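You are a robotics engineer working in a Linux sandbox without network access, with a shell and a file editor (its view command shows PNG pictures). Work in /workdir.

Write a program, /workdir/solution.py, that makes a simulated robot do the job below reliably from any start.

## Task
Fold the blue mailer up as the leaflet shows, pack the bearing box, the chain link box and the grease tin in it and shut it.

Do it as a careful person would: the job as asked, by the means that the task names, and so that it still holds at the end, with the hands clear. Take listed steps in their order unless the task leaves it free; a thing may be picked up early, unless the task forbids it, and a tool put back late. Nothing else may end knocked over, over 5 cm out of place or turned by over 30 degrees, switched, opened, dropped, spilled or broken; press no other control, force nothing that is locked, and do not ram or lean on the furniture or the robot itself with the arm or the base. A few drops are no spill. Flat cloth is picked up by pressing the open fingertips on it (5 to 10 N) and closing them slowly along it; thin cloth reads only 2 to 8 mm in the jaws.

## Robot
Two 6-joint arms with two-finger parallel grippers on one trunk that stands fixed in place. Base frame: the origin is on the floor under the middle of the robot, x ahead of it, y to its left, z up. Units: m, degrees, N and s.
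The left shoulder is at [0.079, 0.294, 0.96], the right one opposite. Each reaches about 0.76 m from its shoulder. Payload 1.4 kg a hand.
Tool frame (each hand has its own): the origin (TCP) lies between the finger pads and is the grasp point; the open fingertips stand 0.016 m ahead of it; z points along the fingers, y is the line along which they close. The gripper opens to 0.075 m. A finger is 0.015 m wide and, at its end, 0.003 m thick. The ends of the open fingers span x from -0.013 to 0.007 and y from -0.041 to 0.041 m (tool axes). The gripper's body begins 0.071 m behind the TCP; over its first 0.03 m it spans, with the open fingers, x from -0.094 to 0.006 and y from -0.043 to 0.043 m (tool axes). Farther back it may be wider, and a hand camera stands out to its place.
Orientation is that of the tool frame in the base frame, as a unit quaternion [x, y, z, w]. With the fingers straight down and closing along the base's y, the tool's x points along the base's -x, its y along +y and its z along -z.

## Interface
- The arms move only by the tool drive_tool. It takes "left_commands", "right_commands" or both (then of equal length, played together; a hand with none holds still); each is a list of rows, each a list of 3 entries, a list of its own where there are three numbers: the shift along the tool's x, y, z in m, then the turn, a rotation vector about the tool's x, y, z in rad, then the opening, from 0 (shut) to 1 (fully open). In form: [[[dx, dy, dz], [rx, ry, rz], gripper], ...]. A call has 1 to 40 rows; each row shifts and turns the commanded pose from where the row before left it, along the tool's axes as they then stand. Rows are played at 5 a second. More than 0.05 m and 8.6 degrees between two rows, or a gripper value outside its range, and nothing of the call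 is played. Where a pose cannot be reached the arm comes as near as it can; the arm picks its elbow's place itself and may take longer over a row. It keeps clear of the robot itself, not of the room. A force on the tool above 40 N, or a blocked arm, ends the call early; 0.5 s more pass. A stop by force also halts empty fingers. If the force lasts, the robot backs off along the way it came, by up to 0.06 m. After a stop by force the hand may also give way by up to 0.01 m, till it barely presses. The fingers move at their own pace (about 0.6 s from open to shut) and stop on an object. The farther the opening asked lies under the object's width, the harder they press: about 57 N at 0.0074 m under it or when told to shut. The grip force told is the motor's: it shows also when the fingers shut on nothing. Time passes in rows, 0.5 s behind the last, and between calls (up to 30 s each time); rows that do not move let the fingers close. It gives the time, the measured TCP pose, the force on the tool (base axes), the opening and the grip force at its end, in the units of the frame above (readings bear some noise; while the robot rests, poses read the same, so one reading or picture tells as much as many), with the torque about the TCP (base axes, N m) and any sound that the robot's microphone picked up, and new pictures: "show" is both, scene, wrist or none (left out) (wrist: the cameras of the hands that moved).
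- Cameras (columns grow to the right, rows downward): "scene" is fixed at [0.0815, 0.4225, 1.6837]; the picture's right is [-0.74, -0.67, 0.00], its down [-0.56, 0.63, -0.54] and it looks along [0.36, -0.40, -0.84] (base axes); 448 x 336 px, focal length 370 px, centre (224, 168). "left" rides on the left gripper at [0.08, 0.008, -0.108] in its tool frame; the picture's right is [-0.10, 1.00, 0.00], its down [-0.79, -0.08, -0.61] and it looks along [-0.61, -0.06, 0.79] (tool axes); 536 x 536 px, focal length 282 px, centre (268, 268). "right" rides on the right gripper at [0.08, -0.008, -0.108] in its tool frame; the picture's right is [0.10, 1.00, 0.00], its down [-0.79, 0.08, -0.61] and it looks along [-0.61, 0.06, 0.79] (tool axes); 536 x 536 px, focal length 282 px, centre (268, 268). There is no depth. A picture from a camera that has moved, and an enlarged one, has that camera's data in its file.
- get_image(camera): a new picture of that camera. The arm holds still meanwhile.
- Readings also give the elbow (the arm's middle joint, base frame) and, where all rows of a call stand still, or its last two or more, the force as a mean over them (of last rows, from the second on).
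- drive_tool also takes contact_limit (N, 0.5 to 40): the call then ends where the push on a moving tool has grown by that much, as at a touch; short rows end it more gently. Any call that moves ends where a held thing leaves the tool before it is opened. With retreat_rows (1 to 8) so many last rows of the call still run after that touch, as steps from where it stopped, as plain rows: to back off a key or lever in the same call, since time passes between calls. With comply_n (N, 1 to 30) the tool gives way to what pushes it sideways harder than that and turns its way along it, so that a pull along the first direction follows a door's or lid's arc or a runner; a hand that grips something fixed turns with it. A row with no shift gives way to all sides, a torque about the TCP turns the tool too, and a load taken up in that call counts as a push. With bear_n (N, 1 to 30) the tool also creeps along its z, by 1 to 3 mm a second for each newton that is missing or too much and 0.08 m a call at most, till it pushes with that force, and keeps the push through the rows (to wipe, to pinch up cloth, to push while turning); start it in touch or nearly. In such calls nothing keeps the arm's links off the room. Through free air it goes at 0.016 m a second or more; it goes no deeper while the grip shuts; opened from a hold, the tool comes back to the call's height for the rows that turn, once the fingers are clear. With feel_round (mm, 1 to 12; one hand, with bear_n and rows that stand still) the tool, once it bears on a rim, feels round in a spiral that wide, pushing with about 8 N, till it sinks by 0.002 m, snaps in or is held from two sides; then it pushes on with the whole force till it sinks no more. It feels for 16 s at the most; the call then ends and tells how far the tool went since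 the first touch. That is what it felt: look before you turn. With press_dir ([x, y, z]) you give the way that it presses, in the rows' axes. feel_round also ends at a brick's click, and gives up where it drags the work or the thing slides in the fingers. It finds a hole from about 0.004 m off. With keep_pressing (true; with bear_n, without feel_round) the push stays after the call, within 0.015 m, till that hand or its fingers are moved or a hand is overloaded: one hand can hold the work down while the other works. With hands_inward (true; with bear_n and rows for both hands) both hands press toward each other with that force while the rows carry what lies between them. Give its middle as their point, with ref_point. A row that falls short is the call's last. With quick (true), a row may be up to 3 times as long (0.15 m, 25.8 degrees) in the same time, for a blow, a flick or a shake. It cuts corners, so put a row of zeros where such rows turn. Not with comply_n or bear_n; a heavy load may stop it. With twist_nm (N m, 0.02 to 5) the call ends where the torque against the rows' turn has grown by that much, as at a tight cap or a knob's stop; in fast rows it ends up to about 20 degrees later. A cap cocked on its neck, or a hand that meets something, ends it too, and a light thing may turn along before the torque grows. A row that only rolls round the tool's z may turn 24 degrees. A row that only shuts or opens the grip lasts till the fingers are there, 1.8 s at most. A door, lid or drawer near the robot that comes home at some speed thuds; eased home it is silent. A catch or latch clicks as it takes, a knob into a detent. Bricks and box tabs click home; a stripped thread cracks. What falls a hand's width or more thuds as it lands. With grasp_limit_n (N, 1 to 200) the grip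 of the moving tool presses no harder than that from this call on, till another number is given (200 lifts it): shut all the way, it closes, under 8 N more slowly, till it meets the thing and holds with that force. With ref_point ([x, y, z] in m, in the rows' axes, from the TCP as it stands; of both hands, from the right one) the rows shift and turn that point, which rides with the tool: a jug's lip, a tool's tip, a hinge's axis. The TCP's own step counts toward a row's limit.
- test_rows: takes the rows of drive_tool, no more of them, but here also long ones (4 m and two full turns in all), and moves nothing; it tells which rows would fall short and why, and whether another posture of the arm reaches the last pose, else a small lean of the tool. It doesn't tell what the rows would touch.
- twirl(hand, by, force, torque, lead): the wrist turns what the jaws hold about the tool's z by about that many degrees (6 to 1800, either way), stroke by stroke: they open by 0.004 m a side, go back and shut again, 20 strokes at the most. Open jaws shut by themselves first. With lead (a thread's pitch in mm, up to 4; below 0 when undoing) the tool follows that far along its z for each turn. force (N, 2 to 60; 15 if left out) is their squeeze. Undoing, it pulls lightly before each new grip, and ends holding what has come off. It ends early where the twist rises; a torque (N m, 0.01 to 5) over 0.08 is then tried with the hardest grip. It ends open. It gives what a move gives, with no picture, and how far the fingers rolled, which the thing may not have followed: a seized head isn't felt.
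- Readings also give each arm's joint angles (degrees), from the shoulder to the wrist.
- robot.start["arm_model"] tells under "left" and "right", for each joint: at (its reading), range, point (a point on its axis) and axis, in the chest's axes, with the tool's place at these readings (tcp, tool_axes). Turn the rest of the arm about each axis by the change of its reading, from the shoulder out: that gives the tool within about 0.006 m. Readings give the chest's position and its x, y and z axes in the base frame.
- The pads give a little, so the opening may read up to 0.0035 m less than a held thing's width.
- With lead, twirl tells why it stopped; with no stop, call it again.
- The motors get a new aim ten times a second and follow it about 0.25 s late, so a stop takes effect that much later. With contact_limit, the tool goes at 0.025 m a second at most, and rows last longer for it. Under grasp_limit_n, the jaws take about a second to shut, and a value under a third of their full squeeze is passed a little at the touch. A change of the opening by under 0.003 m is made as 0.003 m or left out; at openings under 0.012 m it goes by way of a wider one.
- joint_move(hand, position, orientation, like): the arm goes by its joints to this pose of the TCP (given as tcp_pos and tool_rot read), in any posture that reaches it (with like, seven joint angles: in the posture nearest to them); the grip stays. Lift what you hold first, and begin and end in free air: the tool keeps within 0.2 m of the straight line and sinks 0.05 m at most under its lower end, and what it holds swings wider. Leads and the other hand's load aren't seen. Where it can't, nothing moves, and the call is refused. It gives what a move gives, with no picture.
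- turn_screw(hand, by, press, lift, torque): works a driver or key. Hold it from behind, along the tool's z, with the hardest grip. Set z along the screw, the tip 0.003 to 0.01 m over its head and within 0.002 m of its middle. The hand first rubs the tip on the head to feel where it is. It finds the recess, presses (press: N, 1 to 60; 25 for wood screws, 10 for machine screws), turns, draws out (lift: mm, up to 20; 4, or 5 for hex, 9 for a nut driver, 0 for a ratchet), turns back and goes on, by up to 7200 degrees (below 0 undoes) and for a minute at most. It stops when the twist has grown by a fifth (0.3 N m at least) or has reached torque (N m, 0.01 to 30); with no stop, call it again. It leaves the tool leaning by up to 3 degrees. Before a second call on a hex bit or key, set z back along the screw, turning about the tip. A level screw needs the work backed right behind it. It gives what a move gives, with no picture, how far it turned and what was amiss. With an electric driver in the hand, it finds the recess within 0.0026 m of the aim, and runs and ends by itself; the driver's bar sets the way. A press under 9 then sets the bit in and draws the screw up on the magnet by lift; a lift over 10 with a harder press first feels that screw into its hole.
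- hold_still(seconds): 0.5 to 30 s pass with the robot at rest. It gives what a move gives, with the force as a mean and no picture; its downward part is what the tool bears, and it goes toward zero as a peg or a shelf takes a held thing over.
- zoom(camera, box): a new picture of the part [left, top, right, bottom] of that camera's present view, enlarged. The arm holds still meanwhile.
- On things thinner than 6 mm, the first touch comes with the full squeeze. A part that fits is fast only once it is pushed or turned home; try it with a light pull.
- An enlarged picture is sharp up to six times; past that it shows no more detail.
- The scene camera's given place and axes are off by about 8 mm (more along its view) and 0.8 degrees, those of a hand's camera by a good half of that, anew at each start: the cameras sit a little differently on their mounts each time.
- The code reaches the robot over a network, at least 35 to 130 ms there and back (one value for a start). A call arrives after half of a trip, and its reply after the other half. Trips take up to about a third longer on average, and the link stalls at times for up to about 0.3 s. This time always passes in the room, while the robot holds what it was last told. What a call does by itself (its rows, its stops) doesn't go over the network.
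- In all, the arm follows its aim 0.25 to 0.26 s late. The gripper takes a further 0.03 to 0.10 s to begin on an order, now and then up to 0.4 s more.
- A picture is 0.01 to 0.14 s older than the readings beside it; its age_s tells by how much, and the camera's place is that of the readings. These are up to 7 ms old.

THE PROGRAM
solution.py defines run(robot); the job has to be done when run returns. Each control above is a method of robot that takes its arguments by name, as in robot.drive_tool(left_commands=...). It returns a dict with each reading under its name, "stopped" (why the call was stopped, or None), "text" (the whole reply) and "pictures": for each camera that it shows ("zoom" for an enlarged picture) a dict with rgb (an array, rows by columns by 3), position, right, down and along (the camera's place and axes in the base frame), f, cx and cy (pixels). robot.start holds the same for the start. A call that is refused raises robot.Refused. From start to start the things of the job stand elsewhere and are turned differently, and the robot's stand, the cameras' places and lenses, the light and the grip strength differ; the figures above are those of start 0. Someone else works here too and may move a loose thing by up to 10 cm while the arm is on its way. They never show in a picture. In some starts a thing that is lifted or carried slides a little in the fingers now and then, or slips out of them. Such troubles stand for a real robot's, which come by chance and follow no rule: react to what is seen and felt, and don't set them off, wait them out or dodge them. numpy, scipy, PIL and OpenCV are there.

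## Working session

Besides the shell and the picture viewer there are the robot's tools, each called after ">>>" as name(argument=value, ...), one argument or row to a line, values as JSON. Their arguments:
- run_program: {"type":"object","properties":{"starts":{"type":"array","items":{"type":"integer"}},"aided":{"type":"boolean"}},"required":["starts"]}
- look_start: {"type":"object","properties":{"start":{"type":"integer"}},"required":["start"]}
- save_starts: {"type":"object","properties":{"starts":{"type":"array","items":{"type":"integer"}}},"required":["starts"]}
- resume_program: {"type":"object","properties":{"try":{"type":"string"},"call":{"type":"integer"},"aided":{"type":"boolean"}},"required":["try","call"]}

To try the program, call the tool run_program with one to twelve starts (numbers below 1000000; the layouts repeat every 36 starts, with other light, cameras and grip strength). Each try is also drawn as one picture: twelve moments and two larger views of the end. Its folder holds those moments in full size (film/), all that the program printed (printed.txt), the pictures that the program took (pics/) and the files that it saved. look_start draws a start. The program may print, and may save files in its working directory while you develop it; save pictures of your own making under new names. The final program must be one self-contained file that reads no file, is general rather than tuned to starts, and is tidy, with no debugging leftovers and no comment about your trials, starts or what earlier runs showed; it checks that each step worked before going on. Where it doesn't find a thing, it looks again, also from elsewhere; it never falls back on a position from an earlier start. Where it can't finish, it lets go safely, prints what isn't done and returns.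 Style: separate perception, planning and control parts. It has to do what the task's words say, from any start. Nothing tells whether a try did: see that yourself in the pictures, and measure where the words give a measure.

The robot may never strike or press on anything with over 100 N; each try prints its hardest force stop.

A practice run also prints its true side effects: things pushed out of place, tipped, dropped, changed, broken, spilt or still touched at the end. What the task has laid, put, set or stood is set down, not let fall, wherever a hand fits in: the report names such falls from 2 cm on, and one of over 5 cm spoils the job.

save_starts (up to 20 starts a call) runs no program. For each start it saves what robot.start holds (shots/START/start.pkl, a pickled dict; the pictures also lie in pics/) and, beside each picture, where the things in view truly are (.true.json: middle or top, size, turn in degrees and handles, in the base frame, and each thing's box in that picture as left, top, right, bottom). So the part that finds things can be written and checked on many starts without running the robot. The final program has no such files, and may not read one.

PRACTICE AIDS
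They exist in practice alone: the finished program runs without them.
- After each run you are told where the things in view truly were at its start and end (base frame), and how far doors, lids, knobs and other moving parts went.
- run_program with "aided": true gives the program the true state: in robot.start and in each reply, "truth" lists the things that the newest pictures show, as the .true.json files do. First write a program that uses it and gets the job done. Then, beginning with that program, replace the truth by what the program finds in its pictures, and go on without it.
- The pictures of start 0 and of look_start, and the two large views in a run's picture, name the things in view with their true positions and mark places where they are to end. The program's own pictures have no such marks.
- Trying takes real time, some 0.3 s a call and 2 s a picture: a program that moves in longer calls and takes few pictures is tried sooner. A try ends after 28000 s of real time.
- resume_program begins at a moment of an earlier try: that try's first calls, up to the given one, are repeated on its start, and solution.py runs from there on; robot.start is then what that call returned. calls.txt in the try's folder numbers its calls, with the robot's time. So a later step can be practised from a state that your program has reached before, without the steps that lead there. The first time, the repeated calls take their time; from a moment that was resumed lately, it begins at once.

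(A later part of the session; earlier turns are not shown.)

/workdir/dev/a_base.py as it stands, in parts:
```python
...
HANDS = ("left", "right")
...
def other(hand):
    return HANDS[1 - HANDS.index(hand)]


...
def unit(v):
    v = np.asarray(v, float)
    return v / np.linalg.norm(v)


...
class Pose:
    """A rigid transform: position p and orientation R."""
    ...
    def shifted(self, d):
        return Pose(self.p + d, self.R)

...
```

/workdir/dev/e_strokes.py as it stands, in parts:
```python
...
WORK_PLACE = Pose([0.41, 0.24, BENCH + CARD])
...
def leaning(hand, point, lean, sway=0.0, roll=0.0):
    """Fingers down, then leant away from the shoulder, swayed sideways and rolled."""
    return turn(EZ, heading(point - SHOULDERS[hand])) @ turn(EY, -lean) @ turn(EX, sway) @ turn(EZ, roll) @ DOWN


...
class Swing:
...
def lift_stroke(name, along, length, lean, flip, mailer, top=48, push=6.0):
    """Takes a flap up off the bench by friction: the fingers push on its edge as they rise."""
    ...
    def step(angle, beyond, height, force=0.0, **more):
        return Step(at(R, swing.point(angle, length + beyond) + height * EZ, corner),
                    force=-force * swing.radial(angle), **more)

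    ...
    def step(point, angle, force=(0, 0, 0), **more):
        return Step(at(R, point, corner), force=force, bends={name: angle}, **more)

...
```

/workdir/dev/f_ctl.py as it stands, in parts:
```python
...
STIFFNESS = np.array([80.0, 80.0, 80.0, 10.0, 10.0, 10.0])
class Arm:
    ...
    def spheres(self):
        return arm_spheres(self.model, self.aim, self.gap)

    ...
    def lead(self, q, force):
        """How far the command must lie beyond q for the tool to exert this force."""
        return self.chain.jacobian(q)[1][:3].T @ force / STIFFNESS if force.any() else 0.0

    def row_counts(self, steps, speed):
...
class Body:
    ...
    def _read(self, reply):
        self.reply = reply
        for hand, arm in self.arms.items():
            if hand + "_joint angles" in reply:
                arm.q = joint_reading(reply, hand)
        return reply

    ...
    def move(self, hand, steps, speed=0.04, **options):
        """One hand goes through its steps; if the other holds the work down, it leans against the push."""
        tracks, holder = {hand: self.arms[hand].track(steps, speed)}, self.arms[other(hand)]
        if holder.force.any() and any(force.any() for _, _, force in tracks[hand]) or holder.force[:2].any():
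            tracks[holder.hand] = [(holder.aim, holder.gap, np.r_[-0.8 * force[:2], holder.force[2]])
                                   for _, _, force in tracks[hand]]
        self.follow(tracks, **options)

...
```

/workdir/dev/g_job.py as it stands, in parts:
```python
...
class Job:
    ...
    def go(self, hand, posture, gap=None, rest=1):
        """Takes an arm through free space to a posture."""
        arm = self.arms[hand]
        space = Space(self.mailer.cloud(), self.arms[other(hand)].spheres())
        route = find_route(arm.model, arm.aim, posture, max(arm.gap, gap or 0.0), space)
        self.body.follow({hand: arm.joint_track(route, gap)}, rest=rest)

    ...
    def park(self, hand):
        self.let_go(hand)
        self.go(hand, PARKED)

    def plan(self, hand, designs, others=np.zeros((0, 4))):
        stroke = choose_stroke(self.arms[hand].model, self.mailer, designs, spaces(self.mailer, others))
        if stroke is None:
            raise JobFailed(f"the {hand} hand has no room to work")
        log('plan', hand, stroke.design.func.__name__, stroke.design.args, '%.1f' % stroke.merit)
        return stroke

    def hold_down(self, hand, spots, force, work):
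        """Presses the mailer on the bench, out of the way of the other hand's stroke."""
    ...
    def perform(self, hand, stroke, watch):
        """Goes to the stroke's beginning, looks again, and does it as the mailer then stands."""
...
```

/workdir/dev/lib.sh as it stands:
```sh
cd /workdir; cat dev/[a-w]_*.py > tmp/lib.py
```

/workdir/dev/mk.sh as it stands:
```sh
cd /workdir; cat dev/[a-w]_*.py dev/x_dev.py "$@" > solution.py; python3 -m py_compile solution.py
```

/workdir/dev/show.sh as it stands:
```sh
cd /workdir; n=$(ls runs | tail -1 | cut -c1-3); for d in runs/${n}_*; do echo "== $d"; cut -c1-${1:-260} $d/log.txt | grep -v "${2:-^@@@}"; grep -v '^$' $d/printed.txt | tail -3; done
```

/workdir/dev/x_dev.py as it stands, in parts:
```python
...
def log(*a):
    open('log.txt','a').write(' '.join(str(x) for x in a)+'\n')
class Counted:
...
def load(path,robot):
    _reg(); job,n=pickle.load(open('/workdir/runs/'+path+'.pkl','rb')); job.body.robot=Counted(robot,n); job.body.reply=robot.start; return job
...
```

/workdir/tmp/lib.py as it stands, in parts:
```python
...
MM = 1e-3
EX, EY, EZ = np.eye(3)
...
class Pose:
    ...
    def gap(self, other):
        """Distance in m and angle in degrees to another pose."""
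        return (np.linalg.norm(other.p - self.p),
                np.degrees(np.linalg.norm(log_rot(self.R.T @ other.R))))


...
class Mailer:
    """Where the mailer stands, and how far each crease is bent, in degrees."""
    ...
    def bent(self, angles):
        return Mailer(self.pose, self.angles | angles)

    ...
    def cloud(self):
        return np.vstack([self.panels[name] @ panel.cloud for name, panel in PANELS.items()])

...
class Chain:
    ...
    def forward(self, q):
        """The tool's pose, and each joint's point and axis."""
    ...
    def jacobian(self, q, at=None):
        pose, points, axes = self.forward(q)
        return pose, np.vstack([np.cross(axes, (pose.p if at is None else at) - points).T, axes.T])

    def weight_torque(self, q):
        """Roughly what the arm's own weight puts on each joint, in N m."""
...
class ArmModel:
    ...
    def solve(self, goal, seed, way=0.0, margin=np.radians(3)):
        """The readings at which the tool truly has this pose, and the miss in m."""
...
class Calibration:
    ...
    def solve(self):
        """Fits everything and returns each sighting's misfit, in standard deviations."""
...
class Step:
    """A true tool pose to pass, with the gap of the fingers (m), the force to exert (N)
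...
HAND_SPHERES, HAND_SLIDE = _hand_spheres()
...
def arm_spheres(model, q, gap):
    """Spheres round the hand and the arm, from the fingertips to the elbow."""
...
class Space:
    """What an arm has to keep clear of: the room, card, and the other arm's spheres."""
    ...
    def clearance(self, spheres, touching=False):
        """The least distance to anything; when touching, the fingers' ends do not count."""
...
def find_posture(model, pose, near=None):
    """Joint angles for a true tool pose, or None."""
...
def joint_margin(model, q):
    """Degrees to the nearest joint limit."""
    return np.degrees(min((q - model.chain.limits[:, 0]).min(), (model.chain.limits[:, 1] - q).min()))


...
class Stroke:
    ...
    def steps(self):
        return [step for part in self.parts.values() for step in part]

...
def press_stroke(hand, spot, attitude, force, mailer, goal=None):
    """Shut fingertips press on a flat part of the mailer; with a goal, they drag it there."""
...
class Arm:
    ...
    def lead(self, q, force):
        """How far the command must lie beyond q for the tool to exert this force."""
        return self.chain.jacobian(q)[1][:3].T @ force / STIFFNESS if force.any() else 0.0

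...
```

>>> resume_program(
  try="022_start0",
  call=57,
  aided=true,
)

```text
start 0: the program ran to its end; ended at 135 s after 6 calls; force stops 0; side effects: spares mailer is still touched; picture: runs/023_start0/film.png
truly, at the start (base frame, m): blue mailer middle [0.488, 0.246, 0.741], turned -85.0 degrees; bearing box middle [0.511, -0.099, 0.752], turned -27.0 degrees; blue mailer inside top [0.492, 0.246, 0.743], turned -85.0 degrees; chain link box middle [0.473, -0.162, 0.752], turned -34.0 degrees; grease tin middle [0.436, -0.224, 0.753], turned -31.0 degrees; blue mailer front wall middle [0.401, 0.238, 0.741], turned to 0.0 degrees (shut 90.0, open 0.0); blue mailer right front ear middle [0.412, 0.124, 0.741], turned to -0.0 degrees (shut 90.0, open 0.0); blue mailer left front ear middle [0.392, 0.353, 0.741], turned to -0.0 degrees (shut 90.0, open 0.0); blue mailer right outer wall middle [0.499, 0.121, 0.741], turned to -0.0 degrees (shut 90.0, open 0.0); blue mailer right wall top middle [0.502, 0.087, 0.741], turned to 0.0 degrees (shut 90.0, open 0.0); blue mailer left outer wall middle [0.477, 0.37, 0.741], turned to -0.0 degrees (shut 90.0, open 0.0); blue mailer right inner wall middle [0.505, 0.053, 0.741], turned to 0.0 degrees (shut 90.0, open 0.0); blue mailer back wall middle [0.576, 0.254, 0.741], turned to -0.0 degrees (shut 90.0, open 0.0); blue mailer left wall top middle [0.474, 0.405, 0.741], turned to 0.0 degrees (shut 90.0, open 0.0); blue mailer right back ear middle [0.584, 0.139, 0.741], turned to 0.0 degrees (shut 90.0, open 0.0); blue mailer left inner wall middle [0.471, 0.439, 0.741], turned to 0.0 degrees (shut 90.0, open 0.0)
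truly, at the end (base frame, m): blue mailer middle [0.423, 0.241, 0.741], turned -87.0 degrees; bearing box middle [0.511, -0.099, 0.752], turned -27.0 degrees; blue mailer inside top [0.427, 0.241, 0.743], turned -87.0 degrees; chain link box middle [0.473, -0.162, 0.752], turned -34.0 degrees; grease tin middle [0.436, -0.224, 0.753], turned -31.0 degrees; blue mailer left outer wall middle [0.416, 0.366, 0.742], turned to 0.0 degrees (shut 90.0, open 0.0); blue mailer back wall middle [0.511, 0.246, 0.741], turned to 0.0 degrees (shut 90.0, open 0.0); blue mailer left wall top middle [0.414, 0.401, 0.742], turned to 0.1 degrees (shut 90.0, open 0.0); blue mailer left back ear middle [0.503, 0.361, 0.742], turned to 0.0 degrees (shut 90.0, open 0.0); blue mailer left inner wall middle [0.412, 0.435, 0.742], turned to -0.0 degrees (shut 90.0, open 0.0); blue mailer right outer wall middle [0.43, 0.116, 0.742], turned to 0.0 degrees (shut 90.0, open 0.0); blue mailer front wall middle [0.335, 0.236, 0.742], turned to 0.0 degrees (shut 90.0, open 0.0); blue mailer right back ear middle [0.516, 0.131, 0.742], turned to 0.0 degrees (shut 90.0, open 0.0); blue mailer left front ear middle [0.33, 0.351, 0.742], turned to 0.0 degrees (shut 90.0, open 0.0); blue mailer right wall top middle [0.431, 0.082, 0.742], turned to 0.1 degrees (shut 90.0, open 0.0); blue mailer right front ear middle [0.342, 0.122, 0.742], turned to 0.0 degrees (shut 90.0, open 0.0)
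truly, parts that move: blue mailer front wall turns from 90 (shut) to 0 (open) degrees: 0 at the start, 0 to 0 on the way, 0 at the end; blue mailer right front ear turns from 90 (shut) to 0 (open) degrees: -0 at the start, -0 to -0 on the way, 0 at the end; blue mailer left front ear turns from 90 (shut) to 0 (open) degrees: -0 at the start, -0 to -0 on the way, 0 at the end; blue mailer right outer wall turns from 90 (shut) to 0 (open) degrees: -0 at the start, -0 to -0 on the way, 0 at the end; blue mailer right wall top turns from 90 (shut) to 0 (open) degrees: 0 at the start, 0 to 0.1 on the way, 0.1 at the end; blue mailer left outer wall turns from 90 (shut) to 0 (open) degrees: -0 at the start, -0 to -0 on the way, 0 at the end; blue mailer right inner wall turns from 90 (shut) to 0 (open) degrees: 0 at the start, 0 to 0 on the way, -0 at the end; blue mailer back wall turns from 90 (shut) to 0 (open) degrees: -0 at the start, -0 to -0 on the way, 0 at the end
```

```bash
cd /workdir; sh dev/show.sh 330
```

```text
== runs/023_start0
plan left lift_stroke ('front', 0.05, 0.0626, -15, -1) 23.0
hold right (array([ 0.03, -0.01,  0.  ]), (40, 20, 90)) 18.2
   job=load('022_start0/c1',robot); front_test(job)
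                                     ~~~~~~~~~~^^^^^
  File "solution.py", line 1423, in front_test
    job.hold_down('right',[(30,-10),(30,-40),(10,-60)],18,s)
    ~~~~~~~~~~~~~^^^^^^^^^^^^^^^^^^^^^^^^^^^^^^^^^^^^^^^^^^^
  File "solution.py", line 1309, in hold_down
    self.body.move(hand, stroke.parts["press"])
    ~~~~~~~~~~~~~~^^^^^^^^^^^^^^^^^^^^^^^^^^^^^
  File "solution.py", line 1227, in move
    self.follow(tracks, **options)
    ~~~~~~~~~~~^^^^^^^^^^^^^^^^^^^
  File "solution.py", line 1219, in follow
    self._play(rows, **options)
    ~~~~~~~~~~^^^^^^^^^^^^^^^^^
  File "solution.py", line 1203, in _play
    raise JobFailed(reply["stopped"] or [l for l in reply["text"].split("\n") if "out of reach" in l][0])
<run_path>.JobFailed: stopped in row 10 (right hand): the arm was blocked; the commanded pose is now the measured one
```

```bash
cd /workdir; tail -4 runs/023_start0/calls.txt | cut -c1-400; sh dev/lib.sh; cat > tmp/h.py <<'E'
import sys,pickle,types
sys.path.insert(0,'/workdir/tmp')
import lib
from lib import *
np.set_printoptions(precision=4, suppress=True, linewidth=200)
sys.modules['<run_path>']=lib
lib.log=print
def getjob(p): return pickle.load(open('/workdir/runs/'+p+'.pkl','rb'))[0]
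E
cat > tmp/t.py <<'E'
from h import *
job=getjob('022_start0/c1'); arm=job.arms['right']
for spot,att in (((30,-10),(40,20,90)),((30,-10),(40,0,0)),((0,-60),(28,0,0)),((0,-140),(15,0,0)),((0,-140),(28,0,90))):
  s=press_stroke('right',np.r_[spot,0]*MM,att,18,job.mailer); p=s.steps()[-1].pose
  q=find_posture(arm.model,p)
  if q is None: print('x'); continue
  for F in (10,18):
    l=arm.lead(q,-F*EZ); a,b=arm.chain.forward(q)[0],arm.chain.forward(q+l)[0]
    print(spot,att,F,np.degrees(q).round(),np.degrees(l).round(1),((b.p-a.p)*1e3).round(),a.gap(b)[1].round(1))
E
cd tmp; python3 t.py
```

```text
60 129.5 s drive_tool
61 130.5 s drive_tool
62 131.6 s drive_tool
63 134.7 s drive_tool
(30, -10) (40, 20, 90) 10 [ 52.  68.  62.   7.  67. -91.] [0.  4.6 2.8 9.7 1.  1.7] [-40. -57. -91.] 17.8
(30, -10) (40, 20, 90) 18 [ 52.  68.  62.   7.  67. -91.] [ 0.   8.3  5.1 17.4  1.8  3.1] [ -79. -111. -148.] 32.1
(30, -10) (40, 0, 0) 10 [54. 80. 30. 26. 89.  0.] [ 0.   4.6  2.8  7.7  0.2 -0.1] [-35. -49. -81.] 15.1
(30, -10) (40, 0, 0) 18 [54. 80. 30. 26. 89.  0.] [ 0.   8.3  5.  13.9  0.3 -0.1] [ -68.  -96. -134.] 27.1
(0, -60) (28, 0, 0) 10 [53. 74. 38. 36. 88.  0.] [ 0.   4.2  2.4  5.1  0.2 -0.1] [-29. -40. -61.] 11.7
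(0, -60) (28, 0, 0) 18 [53. 74. 38. 36. 88.  0.] [ 0.   7.6  4.4  9.1  0.4 -0.1] [ -55.  -76. -102.] 21.1
(0, -140) (15, 0, 0) 10 [48. 72. 39. 50. 88.  0.] [ 0.   3.8  2.   1.9  0.3 -0.1] [-22. -25. -45.] 7.8
(0, -140) (15, 0, 0) 18 [48. 72. 39. 50. 88.  0.] [ 0.   6.9  3.7  3.5  0.5 -0.1] [-41. -47. -77.] 14.0
(0, -140) (28, 0, 90) 10 [ 53.  51.  91.   8.  91. -85.] [ 0.   3.8  2.3  6.9 -2.3  1.3] [-39. -42. -58.] 13.3
(0, -140) (28, 0, 90) 18 [ 53.  51.  91.   8.  91. -85.] [ 0.   6.8  4.1 12.5 -4.1  2.4] [-74. -79. -95.] 23.9
```

```bash
cd /workdir; python3 - <<'E'
s=open('/workdir/dev/f_ctl.py').read()
s=s.replace('''        return self.chain.jacobian(q)[1][:3].T @ force / STIFFNESS if force.any() else 0.0
''','''        lead = self.chain.jacobian(q)[1][:3].T @ force / STIFFNESS
        return lead / max(1.0, np.abs(lead).max() / np.radians(9))
''')
open('/workdir/dev/f_ctl.py','w').write(s)
E
cat > dev/e13.py <<'E'
def front_test(job):
    L=.0626
    s=job.plan('right',[partial(lift_stroke,'front',y,L,lean,flip) for y in (-.045,-.06) for lean in (15,20,25) for flip in (-1,1)])
    job.hold_down('left',[(30,-10),(30,10),(30,30)],18,s)
    job.perform('right',s,{'front':15})
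    for top in (130,178):
        s=job.plan('right',[partial(tip_over_stroke,'front',y,L,top,lean,flip) for y in (-.06,-.07) for lean in (15,25,35) for flip in (-1,1)],job.arms['left'].spheres())
        job.perform('right',s,{'front':15})
@guarded
def run(robot):
    job=load('022_start0/c1',robot); front_test(job)
E
cat > tmp/t.py <<'E'
from h import *
job=getjob('022_start0/c1'); L=.0626
import time; t=time.time()
s=job.plan('right',[partial(lift_stroke,'front',y,L,lean,flip) for y in (-.045,-.06) for lean in (15,20,25) for flip in (-1,1)]); print(time.time()-t)
job.mailer=job.mailer.bent({'front':21})
s=job.plan('right',[partial(tip_over_stroke,'front',y,L,178,lean,flip) for y in (-.06,-.07) for lean in (15,25,35) for flip in (-1,1)]); print(time.time()-t)
E
sh dev/lib.sh; cd tmp; python3 t.py; cd ..; sh dev/mk.sh dev/e13.py
```

```text
plan right lift_stroke ('front', -0.045, 0.0626, 25, -1) 15.3
0.07636761665344238
plan right tip_over_stroke ('front', -0.07, 0.0626, 178, 35, -1) 15.7
0.21938133239746094
```

>>> resume_program(
  try="022_start0",
  call=57,
  aided=true,
)

```text
start 0: the program ran to its end; ended at 147 s after 14 calls; force stops 0; side effects: spares mailer is still touched; picture: runs/024_start0/film.png
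truly, at the start (base frame, m): blue mailer middle [0.488, 0.246, 0.741], turned -85.0 degrees; bearing box middle [0.511, -0.099, 0.752], turned -27.0 degrees; blue mailer inside top [0.492, 0.246, 0.743], turned -85.0 degrees; chain link box middle [0.473, -0.162, 0.752], turned -34.0 degrees; grease tin middle [0.436, -0.224, 0.753], turned -31.0 degrees; blue mailer front wall middle [0.401, 0.238, 0.741], turned to 0.0 degrees (shut 90.0, open 0.0); blue mailer right front ear middle [0.412, 0.124, 0.741], turned to -0.0 degrees (shut 90.0, open 0.0); blue mailer left front ear middle [0.392, 0.353, 0.741], turned to -0.0 degrees (shut 90.0, open 0.0); blue mailer right outer wall middle [0.499, 0.121, 0.741], turned to -0.0 degrees (shut 90.0, open 0.0); blue mailer right wall top middle [0.502, 0.087, 0.741], turned to 0.0 degrees (shut 90.0, open 0.0); blue mailer left outer wall middle [0.477, 0.37, 0.741], turned to -0.0 degrees (shut 90.0, open 0.0); blue mailer right inner wall middle [0.505, 0.053, 0.741], turned to 0.0 degrees (shut 90.0, open 0.0); blue mailer back wall middle [0.576, 0.254, 0.741], turned to -0.0 degrees (shut 90.0, open 0.0); blue mailer left wall top middle [0.474, 0.405, 0.741], turned to 0.0 degrees (shut 90.0, open 0.0); blue mailer right back ear middle [0.584, 0.139, 0.741], turned to 0.0 degrees (shut 90.0, open 0.0); blue mailer left inner wall middle [0.471, 0.439, 0.741], turned to 0.0 degrees (shut 90.0, open 0.0)
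truly, at the end (base frame, m): blue mailer middle [0.422, 0.241, 0.741], turned -87.0 degrees; bearing box middle [0.511, -0.099, 0.752], turned -27.0 degrees; blue mailer inside top [0.426, 0.241, 0.743], turned -87.0 degrees; chain link box middle [0.473, -0.162, 0.752], turned -34.0 degrees; grease tin middle [0.436, -0.224, 0.753], turned -31.0 degrees; blue mailer back wall middle [0.51, 0.246, 0.741], turned to 0.0 degrees (shut 90.0, open 0.0); blue mailer front wall middle [0.335, 0.236, 0.741], turned to -0.0 degrees (shut 90.0, open 0.0); blue mailer right front ear middle [0.342, 0.121, 0.742], turned to 0.0 degrees (shut 90.0, open 0.0); blue mailer right outer wall middle [0.429, 0.116, 0.742], turned to 0.0 degrees (shut 90.0, open 0.0); blue mailer left back ear middle [0.503, 0.36, 0.742], turned to 0.0 degrees (shut 90.0, open 0.0); blue mailer left outer wall middle [0.416, 0.366, 0.741], turned to -0.0 degrees (shut 90.0, open 0.0); blue mailer lid middle [0.597, 0.25, 0.742], turned to -0.0 degrees (shut 90.0, open 0.0); blue mailer left front ear middle [0.33, 0.351, 0.742], turned to 0.0 degrees (shut 90.0, open 0.0); blue mailer left wall top middle [0.414, 0.4, 0.742], turned to 0.1 degrees (shut 90.0, open 0.0); blue mailer right lid wing middle [0.603, 0.145, 0.742], turned to 0.0 degrees (shut 90.0, open 0.0); blue mailer left lid wing middle [0.591, 0.355, 0.742], turned to 0.0 degrees (shut 90.0, open 0.0)
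truly, parts that move: blue mailer front wall turns from 90 (shut) to 0 (open) degrees: 0 at the start, 0 to 0 on the way, -0 at the end; blue mailer right front ear turns from 90 (shut) to 0 (open) degrees: -0 at the start, -0 to -0 on the way, 0 at the end; blue mailer left front ear turns from 90 (shut) to 0 (open) degrees: -0 at the start, -0 to -0 on the way, 0 at the end; blue mailer right outer wall turns from 90 (shut) to 0 (open) degrees: -0 at the start, -0 to -0 on the way, 0 at the end; blue mailer right wall top turns from 90 (shut) to 0 (open) degrees: 0 at the start, 0 to 0.1 on the way, 0.1 at the end; blue mailer left outer wall turns from 90 (shut) to 0 (open) degrees: -0 at the start, -0 to -0 on the way, -0 at the end; blue mailer right inner wall turns from 90 (shut) to 0 (open) degrees: 0 at the start, 0 to 0 on the way, -0 at the end; blue mailer back wall turns from 90 (shut) to 0 (open) degrees: -0 at the start, -0 to -0 on the way, 0 at the end
```

```bash
cd /workdir; sh dev/show.sh 330
```

```text
== runs/024_start0
plan right lift_stroke ('front', -0.045, 0.0626, 25, -1) 15.3
hold left (array([ 0.03, -0.01,  0.  ]), (0, -20, 0)) 17.0
  see#65 [0.4132 0.2366] 2.0 104/109 front=-1(0) | M=[0.422, 0.241, 0.741] 3.0 t0 
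    approach right err [-1.   0.2 -2.7] F [0.8, 1.0, -0.7] #69 M=[0.422, 0.241, 0.741] 3.0 t0 
    work right err [ 20.6 -13.4 -19.6] F [-4.5, -5.1, -0.2] #70 M=[0.422, 0.241, 0.741] 3.0 t0 
ront_test(job)
                                     ~~~~~~~~~~^^^^^
  File "solution.py", line 1425, in front_test
    job.perform('right',s,{'front':15})
    ~~~~~~~~~~~^^^^^^^^^^^^^^^^^^^^^^^^
  File "solution.py", line 1319, in perform
    self.body.move(hand, steps, rest=4 if name == "leave" else 1)
    ~~~~~~~~~~~~~~^^^^^^^^^^^^^^^^^^^^^^^^^^^^^^^^^^^^^^^^^^^^^^^
  File "solution.py", line 1228, in move
    self.follow(tracks, **options)
    ~~~~~~~~~~~^^^^^^^^^^^^^^^^^^^
  File "solution.py", line 1220, in follow
    self._play(rows, **options)
    ~~~~~~~~~~^^^^^^^^^^^^^^^^^
  File "solution.py", line 1204, in _play
    raise JobFailed(reply["stopped"] or [l for l in reply["text"].split("\n") if "out of reach" in l][0])
<run_path>.JobFailed: right hand out of reach, approached as far as the arm can: row 5 (row 5: the arm would meet the other arm; short by 0.006 m and 0.0 degrees)
```

```bash
cd /workdir; cat > dev/e13.py <<'E'
def front_test(job):
    L=.0626
    s=job.plan('left',[partial(lift_stroke,'front',y,L,lean,flip) for y in (-.05,) for lean in (0,) for flip in (-1,1)])
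    job.hold_down('right',[(30,-70),(30,-110),(20,-130)],14,s)
    job.perform('left',s,{'front':15})
    for top in (130,178):
        s=job.plan('left',[partial(tip_over_stroke,'front',y,L,top,lean,flip) for y in (.0,.03,.05) for lean in (0,-15,-25) for flip in (-1,1)],job.arms['right'].spheres())
        job.perform('left',s,{'front':15})
@guarded
def run(robot):
    job=load('022_start0/c1',robot); front_test(job)
E
sh dev/mk.sh dev/e13.py
```

```text
(no output)
```

>>> resume_program(
  try="022_start0",
  call=57,
  aided=true,
)

```text
start 0: the program ran to its end; ended at 144 s after 13 calls; force stops 0; side effects: spares mailer right side is still touched; spares mailer front is still touched; picture: runs/025_start0/film.png
truly, at the start (base frame, m): blue mailer middle [0.488, 0.246, 0.741], turned -85.0 degrees; bearing box middle [0.511, -0.099, 0.752], turned -27.0 degrees; blue mailer inside top [0.492, 0.246, 0.743], turned -85.0 degrees; chain link box middle [0.473, -0.162, 0.752], turned -34.0 degrees; grease tin middle [0.436, -0.224, 0.753], turned -31.0 degrees; blue mailer front wall middle [0.401, 0.238, 0.741], turned to 0.0 degrees (shut 90.0, open 0.0); blue mailer right front ear middle [0.412, 0.124, 0.741], turned to -0.0 degrees (shut 90.0, open 0.0); blue mailer left front ear middle [0.392, 0.353, 0.741], turned to -0.0 degrees (shut 90.0, open 0.0); blue mailer right outer wall middle [0.499, 0.121, 0.741], turned to -0.0 degrees (shut 90.0, open 0.0); blue mailer right wall top middle [0.502, 0.087, 0.741], turned to 0.0 degrees (shut 90.0, open 0.0); blue mailer left outer wall middle [0.477, 0.37, 0.741], turned to -0.0 degrees (shut 90.0, open 0.0); blue mailer right inner wall middle [0.505, 0.053, 0.741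], turned to 0.0 degrees (shut 90.0, open 0.0); blue mailer back wall middle [0.576, 0.254, 0.741], turned to -0.0 degrees (shut 90.0, open 0.0); blue mailer left wall top middle [0.474, 0.405, 0.741], turned to 0.0 degrees (shut 90.0, open 0.0); blue mailer right back ear middle [0.584, 0.139, 0.741], turned to 0.0 degrees (shut 90.0, open 0.0); blue mailer left inner wall middle [0.471, 0.439, 0.741], turned to 0.0 degrees (shut 90.0, open 0.0)
truly, at the end (base frame, m): blue mailer middle [0.423, 0.241, 0.742], turned -87.0 degrees; bearing box middle [0.511, -0.099, 0.752], turned -27.0 degrees; blue mailer inside top [0.427, 0.241, 0.743], turned -87.0 degrees; chain link box middle [0.473, -0.162, 0.752], turned -34.0 degrees; grease tin middle [0.436, -0.224, 0.753], turned -31.0 degrees; blue mailer right outer wall middle [0.429, 0.116, 0.741], turned to -0.0 degrees (shut 90.0, open 0.0); blue mailer right wall top middle [0.431, 0.081, 0.741], turned to 0.2 degrees (shut 90.0, open 0.0); blue mailer front wall middle [0.335, 0.236, 0.742], turned to 0.2 degrees (shut 90.0, open 0.0); blue mailer right inner wall middle [0.433, 0.047, 0.742], turned to -0.0 degrees (shut 90.0, open 0.0); blue mailer right back ear middle [0.515, 0.131, 0.742], turned to 0.0 degrees (shut 90.0, open 0.0); blue mailer right front ear middle [0.342, 0.121, 0.742], turned to 0.0 degrees (shut 90.0, open 0.0); blue mailer back wall middle [0.511, 0.246, 0.742], turned to 0.0 degrees (shut 90.0, open 0.0); blue mailer right lid wing middle [0.603, 0.145, 0.742], turned to 0.0 degrees (shut 90.0, open 0.0); blue mailer left front ear middle [0.33, 0.351, 0.742], turned to 0.0 degrees (shut 90.0, open 0.0); blue mailer lid middle [0.597, 0.25, 0.742], turned to 0.0 degrees (shut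 90.0, open 0.0); blue mailer left outer wall middle [0.416, 0.366, 0.742], turned to -0.0 degrees (shut 90.0, open 0.0)
truly, parts that move: blue mailer front wall turns from 90 (shut) to 0 (open) degrees: 0 at the start, 0 to 0.2 on the way, 0.2 at the end; blue mailer right front ear turns from 90 (shut) to 0 (open) degrees: -0 at the start, -0 to -0 on the way, 0 at the end; blue mailer left front ear turns from 90 (shut) to 0 (open) degrees: -0 at the start, -0 to -0 on the way, 0 at the end; blue mailer right outer wall turns from 90 (shut) to 0 (open) degrees: -0 at the start, -0 to -0 on the way, -0 at the end; blue mailer right wall top turns from 90 (shut) to 0 (open) degrees: 0 at the start, 0 to 0.2 on the way, 0.2 at the end; blue mailer left outer wall turns from 90 (shut) to 0 (open) degrees: -0 at the start, -0 to -0 on the way, -0 at the end; blue mailer right inner wall turns from 90 (shut) to 0 (open) degrees: 0 at the start, 0 to 0 on the way, -0 at the end; blue mailer back wall turns from 90 (shut) to 0 (open) degrees: -0 at the start, -0 to -0 on the way, 0 at the end
```

```bash
cd /workdir; sh dev/show.sh 330
```

```text
== runs/025_start0
plan left lift_stroke ('front', -0.05, 0.0626, 0, 1) 30.8
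hold right (array([ 0.02, -0.13,  0.  ]), (28, 20, 0)) 15.7
  see#65 [0.4141 0.2374] 2.7 76/87 front=-2(0) | M=[0.422, 0.241, 0.741] 3.0 t0 
    approach left err [-3.1  2.2 -1.3] F [0.8, -1.3, -1.1] #69 M=[0.422, 0.241, 0.741] 3.0 t0 
; front_test(job)
                                     ~~~~~~~~~~^^^^^
  File "solution.py", line 1425, in front_test
    job.perform('left',s,{'front':15})
    ~~~~~~~~~~~^^^^^^^^^^^^^^^^^^^^^^^
  File "solution.py", line 1319, in perform
    self.body.move(hand, steps, rest=4 if name == "leave" else 1)
    ~~~~~~~~~~~~~~^^^^^^^^^^^^^^^^^^^^^^^^^^^^^^^^^^^^^^^^^^^^^^^
  File "solution.py", line 1228, in move
    self.follow(tracks, **options)
    ~~~~~~~~~~~^^^^^^^^^^^^^^^^^^^
  File "solution.py", line 1220, in follow
    self._play(rows, **options)
    ~~~~~~~~~~^^^^^^^^^^^^^^^^^
  File "solution.py", line 1204, in _play
    raise JobFailed(reply["stopped"] or [l for l in reply["text"].split("\n") if "out of reach" in l][0])
<run_path>.JobFailed: left hand out of reach, approached as far as the arm can: row 5 (row 5: the arm would meet the other arm; short by 0.008 m and 1.0 degrees)
```

```bash
cd /workdir; cat > dev/e14.py <<'E'
@guarded
def run(robot):
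    job=Job(Counted(robot)); job.mailer=Mailer(WORK_PLACE); body=job.body; D=[]
    rng=np.random.default_rng(1)
    for h in HANDS:
        arm=job.arms[h]; job.park(other(h)); n=0
        while n<12:
            p=np.array([rng.uniform(.27,.52),rng.uniform(.12,.45) if h=='left' else rng.uniform(-.3,.2),.84])
            R=leaning(h,p,rng.uniform(0,35),rng.uniform(-30,30),rng.uniform(-90,90)); P=Pose(p,R)
            q=find_posture(arm.model,P)
            if q is None or joint_margin(arm.model,q)<12 or Space(job.mailer.cloud(),job.arms[other(h)].spheres()).clearance(arm_spheres(arm.model,q,0))<.035: continue
            n+=1
            def rec(k): D.append((h,k,arm.command.copy(),arm.q.copy(),arm.way.copy(),arm.aim.copy(),arm.chain.weight_torque(arm.q)))
            job.go(h,q,0,rest=4); rec('fast')
            try:
                body.move(h,[Step(P.shifted(-.02*EZ))]); rec('slow')
                body._read(robot.hold_still(seconds=1.5)); rec('held')
                d=rng.normal(0,1,3); d[2]=abs(d[2]); 
                body.move(h,[Step(P.shifted(-.02*EZ+.015*unit(d)))],rest=4); rec('slow4')
            except JobFailed as e: log(e)
    pickle.dump(D,open('D.pkl','wb'))
E
sh dev/mk.sh dev/e14.py
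```

```text
(no output)
```

>>> run_program(
  starts=[0,50],
)

```text
start 0: the program ran to its end; ended at 236 s after 98 calls; force stops 0; side effects: none; picture: runs/026_start0/film.png
truly, at the start (base frame, m): blue mailer middle [0.488, 0.246, 0.741], turned -85.0 degrees; bearing box middle [0.511, -0.099, 0.752], turned -27.0 degrees; blue mailer inside top [0.492, 0.246, 0.743], turned -85.0 degrees; chain link box middle [0.473, -0.162, 0.752], turned -34.0 degrees; grease tin middle [0.436, -0.224, 0.753], turned -31.0 degrees; blue mailer front wall middle [0.401, 0.238, 0.741], turned to 0.0 degrees (shut 90.0, open 0.0); blue mailer right front ear middle [0.412, 0.124, 0.741], turned to -0.0 degrees (shut 90.0, open 0.0); blue mailer left front ear middle [0.392, 0.353, 0.741], turned to -0.0 degrees (shut 90.0, open 0.0); blue mailer right outer wall middle [0.499, 0.121, 0.741], turned to -0.0 degrees (shut 90.0, open 0.0); blue mailer right wall top middle [0.502, 0.087, 0.741], turned to 0.0 degrees (shut 90.0, open 0.0); blue mailer left outer wall middle [0.477, 0.37, 0.741], turned to -0.0 degrees (shut 90.0, open 0.0); blue mailer right inner wall middle [0.505, 0.053, 0.741], turned to 0.0 degrees (shut 90.0, open 0.0); blue mailer back wall middle [0.576, 0.254, 0.741], turned to -0.0 degrees (shut 90.0, open 0.0); blue mailer left wall top middle [0.474, 0.405, 0.741], turned to 0.0 degrees (shut 90.0, open 0.0); blue mailer right back ear middle [0.584, 0.139, 0.741], turned to 0.0 degrees (shut 90.0, open 0.0); blue mailer left inner wall middle [0.471, 0.439, 0.741], turned to 0.0 degrees (shut 90.0, open 0.0)
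truly, at the end (base frame, m): blue mailer middle [0.488, 0.246, 0.741], turned -85.0 degrees; bearing box middle [0.511, -0.099, 0.752], turned -27.0 degrees; blue mailer inside top [0.492, 0.246, 0.743], turned -85.0 degrees; chain link box middle [0.473, -0.162, 0.752], turned -34.0 degrees; grease tin middle [0.436, -0.224, 0.753], turned -31.0 degrees; blue mailer right front ear middle [0.412, 0.124, 0.741], turned to -0.0 degrees (shut 90.0, open 0.0); blue mailer right inner wall middle [0.505, 0.053, 0.741], turned to 0.0 degrees (shut 90.0, open 0.0); blue mailer right wall top middle [0.502, 0.087, 0.741], turned to 0.0 degrees (shut 90.0, open 0.0); blue mailer right outer wall middle [0.499, 0.121, 0.741], turned to -0.0 degrees (shut 90.0, open 0.0); blue mailer front wall middle [0.401, 0.238, 0.741], turned to 0.0 degrees (shut 90.0, open 0.0); spares tray middle [0.473, -0.162, 0.745], turned -31.0 degrees; blue mailer right back ear middle [0.584, 0.139, 0.741], turned to 0.0 degrees (shut 90.0, open 0.0); blue mailer back wall middle [0.576, 0.254, 0.741], turned to -0.0 degrees (shut 90.0, open 0.0); blue mailer left front ear middle [0.392, 0.353, 0.741], turned to -0.0 degrees (shut 90.0, open 0.0); blue mailer right lid wing middle [0.671, 0.156, 0.741], turned to 0.0 degrees (shut 90.0, open 0.0); blue mailer left inner wall middle [0.471, 0.439, 0.741], turned to 0.0 degrees (shut 90.0, open 0.0)
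truly, parts that move: blue mailer front wall turns from 90 (shut) to 0 (open) degrees: 0 at the start, 0 to 0 on the way, 0 at the end; blue mailer right front ear turns from 90 (shut) to 0 (open) degrees: -0 at the start, -0 to -0 on the way, -0 at the end; blue mailer left front ear turns from 90 (shut) to 0 (open) degrees: -0 at the start, -0 to -0 on the way, -0 at the end; blue mailer right outer wall turns from 90 (shut) to 0 (open) degrees: -0 at the start, -0 to -0 on the way, -0 at the end; blue mailer right wall top turns from 90 (shut) to 0 (open) degrees: 0 at the start, 0 to 0 on the way, 0 at the end; blue mailer left outer wall turns from 90 (shut) to 0 (open) degrees: -0 at the start, -0 to -0 on the way, -0 at the end; blue mailer right inner wall turns from 90 (shut) to 0 (open) degrees: 0 at the start, 0 to 0 on the way, 0 at the end; blue mailer back wall turns from 90 (shut) to 0 (open) degrees: -0 at the start, -0 to -0 on the way, -0 at the end

start 50: the program ran to its end; ended at 238 s after 98 calls; force stops 0; side effects: none; picture: runs/026_start50/film.png
truly, at the start (base frame, m): blue mailer middle [0.395, 0.088, 0.741], turned -96.0 degrees; bearing box middle [0.472, -0.389, 0.752], turned -177.0 degrees; blue mailer inside top [0.399, 0.088, 0.743], turned -96.0 degrees; chain link box middle [0.474, -0.315, 0.752], turned 176.0 degrees; grease tin middle [0.476, -0.243, 0.753], turned 179.0 degrees; blue mailer front wall middle [0.307, 0.097, 0.741], turned to 0.0 degrees (shut 90.0, open 0.0); blue mailer right front ear middle [0.296, -0.017, 0.741], turned to -0.0 degrees (shut 90.0, open 0.0); spares tray middle [0.474, -0.315, 0.745], turned 179.0 degrees; blue mailer right outer wall middle [0.381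, -0.036, 0.741], turned to -0.0 degrees (shut 90.0, open 0.0); blue mailer right inner wall middle [0.374, -0.105, 0.741], turned to 0.0 degrees (shut 90.0, open 0.0); blue mailer right wall top middle [0.378, -0.071, 0.741], turned to 0.0 degrees (shut 90.0, open 0.0); blue mailer left front ear middle [0.321, 0.212, 0.741], turned to -0.0 degrees (shut 90.0, open 0.0); blue mailer right back ear middle [0.469, -0.035, 0.741], turned to 0.0 degrees (shut 90.0, open 0.0); blue mailer back wall middle [0.482, 0.079, 0.741], turned to -0.0 degrees (shut 90.0, open 0.0); blue mailer left outer wall middle [0.408, 0.212, 0.741], turned to -0.0 degrees (shut 90.0, open 0.0); blue mailer left wall top middle [0.411, 0.247, 0.741], turned to 0.0 degrees (shut 90.0, open 0.0)
truly, at the end (base frame, m): blue mailer middle [0.395, 0.088, 0.741], turned -96.0 degrees; bearing box middle [0.472, -0.389, 0.752], turned -177.0 degrees; blue mailer inside top [0.399, 0.088, 0.743], turned -96.0 degrees; chain link box middle [0.474, -0.315, 0.752], turned 176.0 degrees; grease tin middle [0.476, -0.243, 0.753], turned 179.0 degrees; blue mailer front wall middle [0.307, 0.097, 0.741], turned to 0.0 degrees (shut 90.0, open 0.0); blue mailer right outer wall middle [0.381, -0.036, 0.741], turned to -0.0 degrees (shut 90.0, open 0.0); blue mailer right front ear middle [0.296, -0.017, 0.741], turned to -0.0 degrees (shut 90.0, open 0.0); blue mailer back wall middle [0.482, 0.079, 0.741], turned to -0.0 degrees (shut 90.0, open 0.0); blue mailer right wall top middle [0.378, -0.071, 0.741], turned to 0.0 degrees (shut 90.0, open 0.0); blue mailer right back ear middle [0.469, -0.035, 0.741], turned to 0.0 degrees (shut 90.0, open 0.0); blue mailer left outer wall middle [0.408,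 0.212, 0.741], turned to -0.0 degrees (shut 90.0, open 0.0); blue mailer left front ear middle [0.321, 0.212, 0.741], turned to -0.0 degrees (shut 90.0, open 0.0); blue mailer right inner wall middle [0.374, -0.105, 0.741], turned to 0.0 degrees (shut 90.0, open 0.0); blue mailer left back ear middle [0.493, 0.193, 0.741], turned to 0.0 degrees (shut 90.0, open 0.0); blue mailer left wall top middle [0.411, 0.247, 0.741], turned to 0.0 degrees (shut 90.0, open 0.0)
truly, parts that move: blue mailer front wall turns from 90 (shut) to 0 (open) degrees: 0 at the start, 0 to 0 on the way, 0 at the end; blue mailer right front ear turns from 90 (shut) to 0 (open) degrees: -0 at the start, -0 to -0 on the way, -0 at the end; blue mailer right outer wall turns from 90 (shut) to 0 (open) degrees: -0 at the start, -0 to -0 on the way, -0 at the end; blue mailer right inner wall turns from 90 (shut) to 0 (open) degrees: 0 at the start, 0 to 0 on the way, 0 at the end; blue mailer right wall top turns from 90 (shut) to 0 (open) degrees: 0 at the start, 0 to 0 on the way, 0 at the end; blue mailer left front ear turns from 90 (shut) to 0 (open) degrees: -0 at the start, -0 to -0 on the way, -0 at the end; blue mailer right back ear turns from 90 (shut) to 0 (open) degrees: 0 at the start, 0 to 0 on the way, 0 at the end; blue mailer back wall turns from 90 (shut) to 0 (open) degrees: -0 at the start, -0 to -0 on the way, -0 at the end
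```

```bash
cd /workdir; sh dev/show.sh 330; cat > tmp/t.py <<'E'
from h import *
import glob
for f in sorted(glob.glob('/workdir/runs/026*/D.pkl')):
  D=pickle.load(open(f,'rb'))
  for h in HANDS:
    R=[d for d in D if d[0]==h]; K=np.array([d[1] for d in R]); C,Q,W,A,L=[np.array([d[i] for d in R]) for i in range(2,7)]
    lag=np.degrees(C-Q); print(f[14:26],h,'creep',np.abs(lag[K=='held']-lag[K=='slow']).mean(0).round(2),'err',np.degrees(Q-A).std(0).round(2))
    moved=np.abs(np.degrees(np.diff(Q,axis=0,prepend=Q[:1]*0)))>.3
    for j in range(6):
      out=[]
      for ks in (('fast',),('slow','slow4')):
        m=np.isin(K,ks)&moved[:,j]&(np.abs(W[:,j])>.9)
        X=np.c_[W[m,j],W[m,j]*np.abs(L[m,j]),L[m,j],np.ones(m.sum())]
        b=np.linalg.solve(X.T@X+1e-3*np.eye(4),X.T@lag[m,j]); out.append(f"{b.round(2)} rms {(lag[m,j]-X@b).std():.2f} n{m.sum()}")
      print('  ',j,'load %.2f..%.2f'%(L[:,j].min(),L[:,j].max()),*out)
E
cd tmp; python3 t.py
```

```text
== runs/026_start0
== runs/026_start50
026_start0/D left creep [0.02 0.05 0.01 0.09 0.06 0.03] err [0.19 0.23 0.3  0.36 0.18 0.28]
   0 load 0.00..0.00 [0.39 0.   0.   0.13] rms 0.23 n12 [0.32 0.   0.   0.08] rms 0.13 n16
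   1 load 4.23..10.24 [ 0.27  0.13  0.01 -0.21] rms 0.21 n12 [ 0.55  0.09  0.04 -0.42] rms 0.15 n23
   2 load 3.59..5.00 [-1.24  0.42 -0.41  1.91] rms 0.31 n12 [ 1.09 -0.07  0.26 -1.15] rms 0.25 n24
   3 load 0.00..0.72 [ 0.52  0.13 -0.23 -0.05] rms 0.29 n12 [ 0.65 -0.11 -0.82  0.14] rms 0.21 n24
   4 load -0.25..0.27 [ 0.66  0.26 -1.53  0.02] rms 0.11 n12 [ 0.81 -0.14 -0.5   0.01] rms 0.08 n9
   5 load -0.01..0.01 [ 0.53  3.37 -1.37  0.09] rms 0.31 n12 [ 0.61  1.72 -2.1   0.09] rms 0.15 n16
026_start0/D right creep [0.01 0.02 0.12 0.19 0.03 0.05] err [0.15 0.3  0.46 0.42 0.24 0.18]
   0 load 0.00..0.00 [ 0.16  0.    0.   -0.03] rms 0.15 n12 [ 0.36  0.    0.   -0.14] rms 0.14 n14
   1 load 6.41..12.47 [ 1.32 -0.02  0.11 -1.27] rms 0.23 n11 [ 0.83  0.04  0.02 -0.41] rms 0.24 n24
   2 load 3.81..5.48 [ 3.02 -0.49 -0.48  2.38] rms 0.51 n12 [-0.5   0.27 -0.09  0.55] rms 0.44 n24
   3 load 0.02..0.88 [ 0.51 -0.09  0.23 -0.3 ] rms 0.36 n12 [ 0.33  0.95  0.37 -0.42] rms 0.27 n21
   4 load -0.25..0.28 [ 0.56  0.44 -0.95  0.03] rms 0.06 n12 [ 0.46  0.9  -0.28  0.04] rms 0.17 n10
   5 load -0.01..0.01 [ 0.62  0.78  4.61 -0.03] rms 0.13 n12 [ 0.69 -2.1   0.86 -0.06] rms 0.15 n17
026_start50/ left creep [0.   0.05 0.05 0.1  0.02 0.03] err [0.18 0.3  0.24 0.24 0.16 0.24]
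   0 load 0.00..0.00 [ 0.16  0.    0.   -0.11] rms 0.15 n12 [ 0.29  0.    0.   -0.05] rms 0.09 n12
   1 load 4.24..10.22 [ 1.07  0.03 -0.08  0.65] rms 0.13 n12 [ 0.3   0.1   0.01 -0.03] rms 0.18 n22
   2 load 3.56..4.98 [ 2.14 -0.27  0.26 -1.51] rms 0.19 n12 [-0.05  0.19 -0.29  1.07] rms 0.21 n24
   3 load 0.00..0.71 [ 0.64  0.15  0.03 -0.18] rms 0.18 n12 [ 0.51  0.72  0.04 -0.11] rms 0.20 n24
   4 load -0.25..0.27 [ 0.87 -1.88 -2.08 -0.02] rms 0.09 n12 [ 0.66  0.26 -1.73  0.02] rms 0.11 n7
   5 load -0.01..0.01 [ 0.51 -0.53 -2.57  0.01] rms 0.10 n12 [ 0.52 -0.45 -2.18  0.01] rms 0.13 n15
026_start50/ right creep [0.02 0.04 0.04 0.12 0.02 0.02] err [0.14 0.28 0.41 0.28 0.3  0.18]
   0 load 0.00..0.00 [0.31 0.   0.   0.01] rms 0.14 n12 [ 0.38  0.    0.   -0.01] rms 0.09 n12
   1 load 6.41..12.43 [ 0.58  0.07  0.14 -1.43] rms 0.22 n11 [ 0.28  0.11 -0.01 -0.15] rms 0.19 n23
   2 load 3.82..5.48 [ 1.67 -0.18 -1.01  4.8 ] rms 0.41 n12 [-1.25  0.43 -0.31  1.67] rms 0.31 n24
   3 load 0.02..0.88 [ 0.21  1.09  0.56 -0.35] rms 0.25 n12 [ 0.51  0.75 -0.03 -0.4 ] rms 0.19 n22
   4 load -0.25..0.28 [ 0.38  1.32 -0.39 -0.03] rms 0.15 n12 [ 0.3   2.61 -1.68  0.07] rms 0.15 n8
   5 load -0.01..0.01 [ 0.62 -2.83 -1.55  0.09] rms 0.19 n12 [0.62 1.29 2.   0.1 ] rms 0.12 n18cut: runs/026_start0/log.txt: No such file or directory
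cut: runs/026_start50/log.txt: No such file or directory
```

```bash
cd /workdir; cat > tmp/t.py <<'E'
from h import *
job=getjob('022_start0/c1'); L=.0626; M=job.mailer
def sph(h,step,extra=0,lead=True):
    a=job.arms[h]; q=find_posture(a.model,step.pose)
    return arm_spheres(a.model,q+(a.lead(q,step.force+extra) if lead else 0),0)
def dist(A,B):
    d=np.linalg.norm(A[:,None,:3]-B[:,:3],axis=2)-A[:,None,3]-B[:,3]; i,j=np.unravel_index(d.argmin(),d.shape); n=len(HAND_SPHERES)
    return round(d.min()*1e3),(HAND_SPHERES[i]*1e3).round() if i<n else i-n,(HAND_SPHERES[j]*1e3).round() if j<n else j-n
w=lift_stroke('front',-.05,L,0,1,M); hd=press_stroke('right',np.array([.02,-.13,0]),(28,20,0),14,M).steps()[-1]
for s in w.parts['work'][:2]:
    print(dist(sph('left',s),sph('right',hd,-.8*s.force*[1,1,0])),dist(sph('left',s),sph('right',hd,lead=False)),dist(sph('left',s,lead=False),sph('right',hd,lead=False)))
w=lift_stroke('front',-.045,L,25,-1,M); hd=press_stroke('left',np.array([.03,-.01,0]),(0,-20,0),18,M).steps()[-1]
for s in w.parts['work'][-2:]+w.parts['leave']:
    print(dist(sph('right',s),sph('left',hd,-.8*s.force*[1,1,0])),dist(sph('right',s),sph('left',hd,lead=False)))
E
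sh dev/lib.sh; cd tmp; python3 t.py
```

```text
(40, np.int64(0), np.int64(3)) (51, np.int64(0), array([-11.,  28., -88.,  19.])) (51, np.int64(0), array([-11.,  28., -88.,  19.]))
(12, np.int64(0), np.int64(3)) (24, array([-77.,  28., -88.,  19.]), array([-11.,  28., -88.,  19.])) (47, np.int64(0), array([-11.,  28., -88.,  19.]))
(17, np.int64(0), np.int64(5)) (36, np.int64(0), np.int64(5))
(17, np.int64(0), np.int64(5)) (35, np.int64(0), np.int64(5))
(13, np.int64(0), np.int64(5)) (23, np.int64(0), np.int64(5))
(22, np.int64(0), np.int64(5)) (31, np.int64(0), np.int64(5))
(12, np.int64(0), np.int64(6)) (23, np.int64(0), np.int64(6))
```

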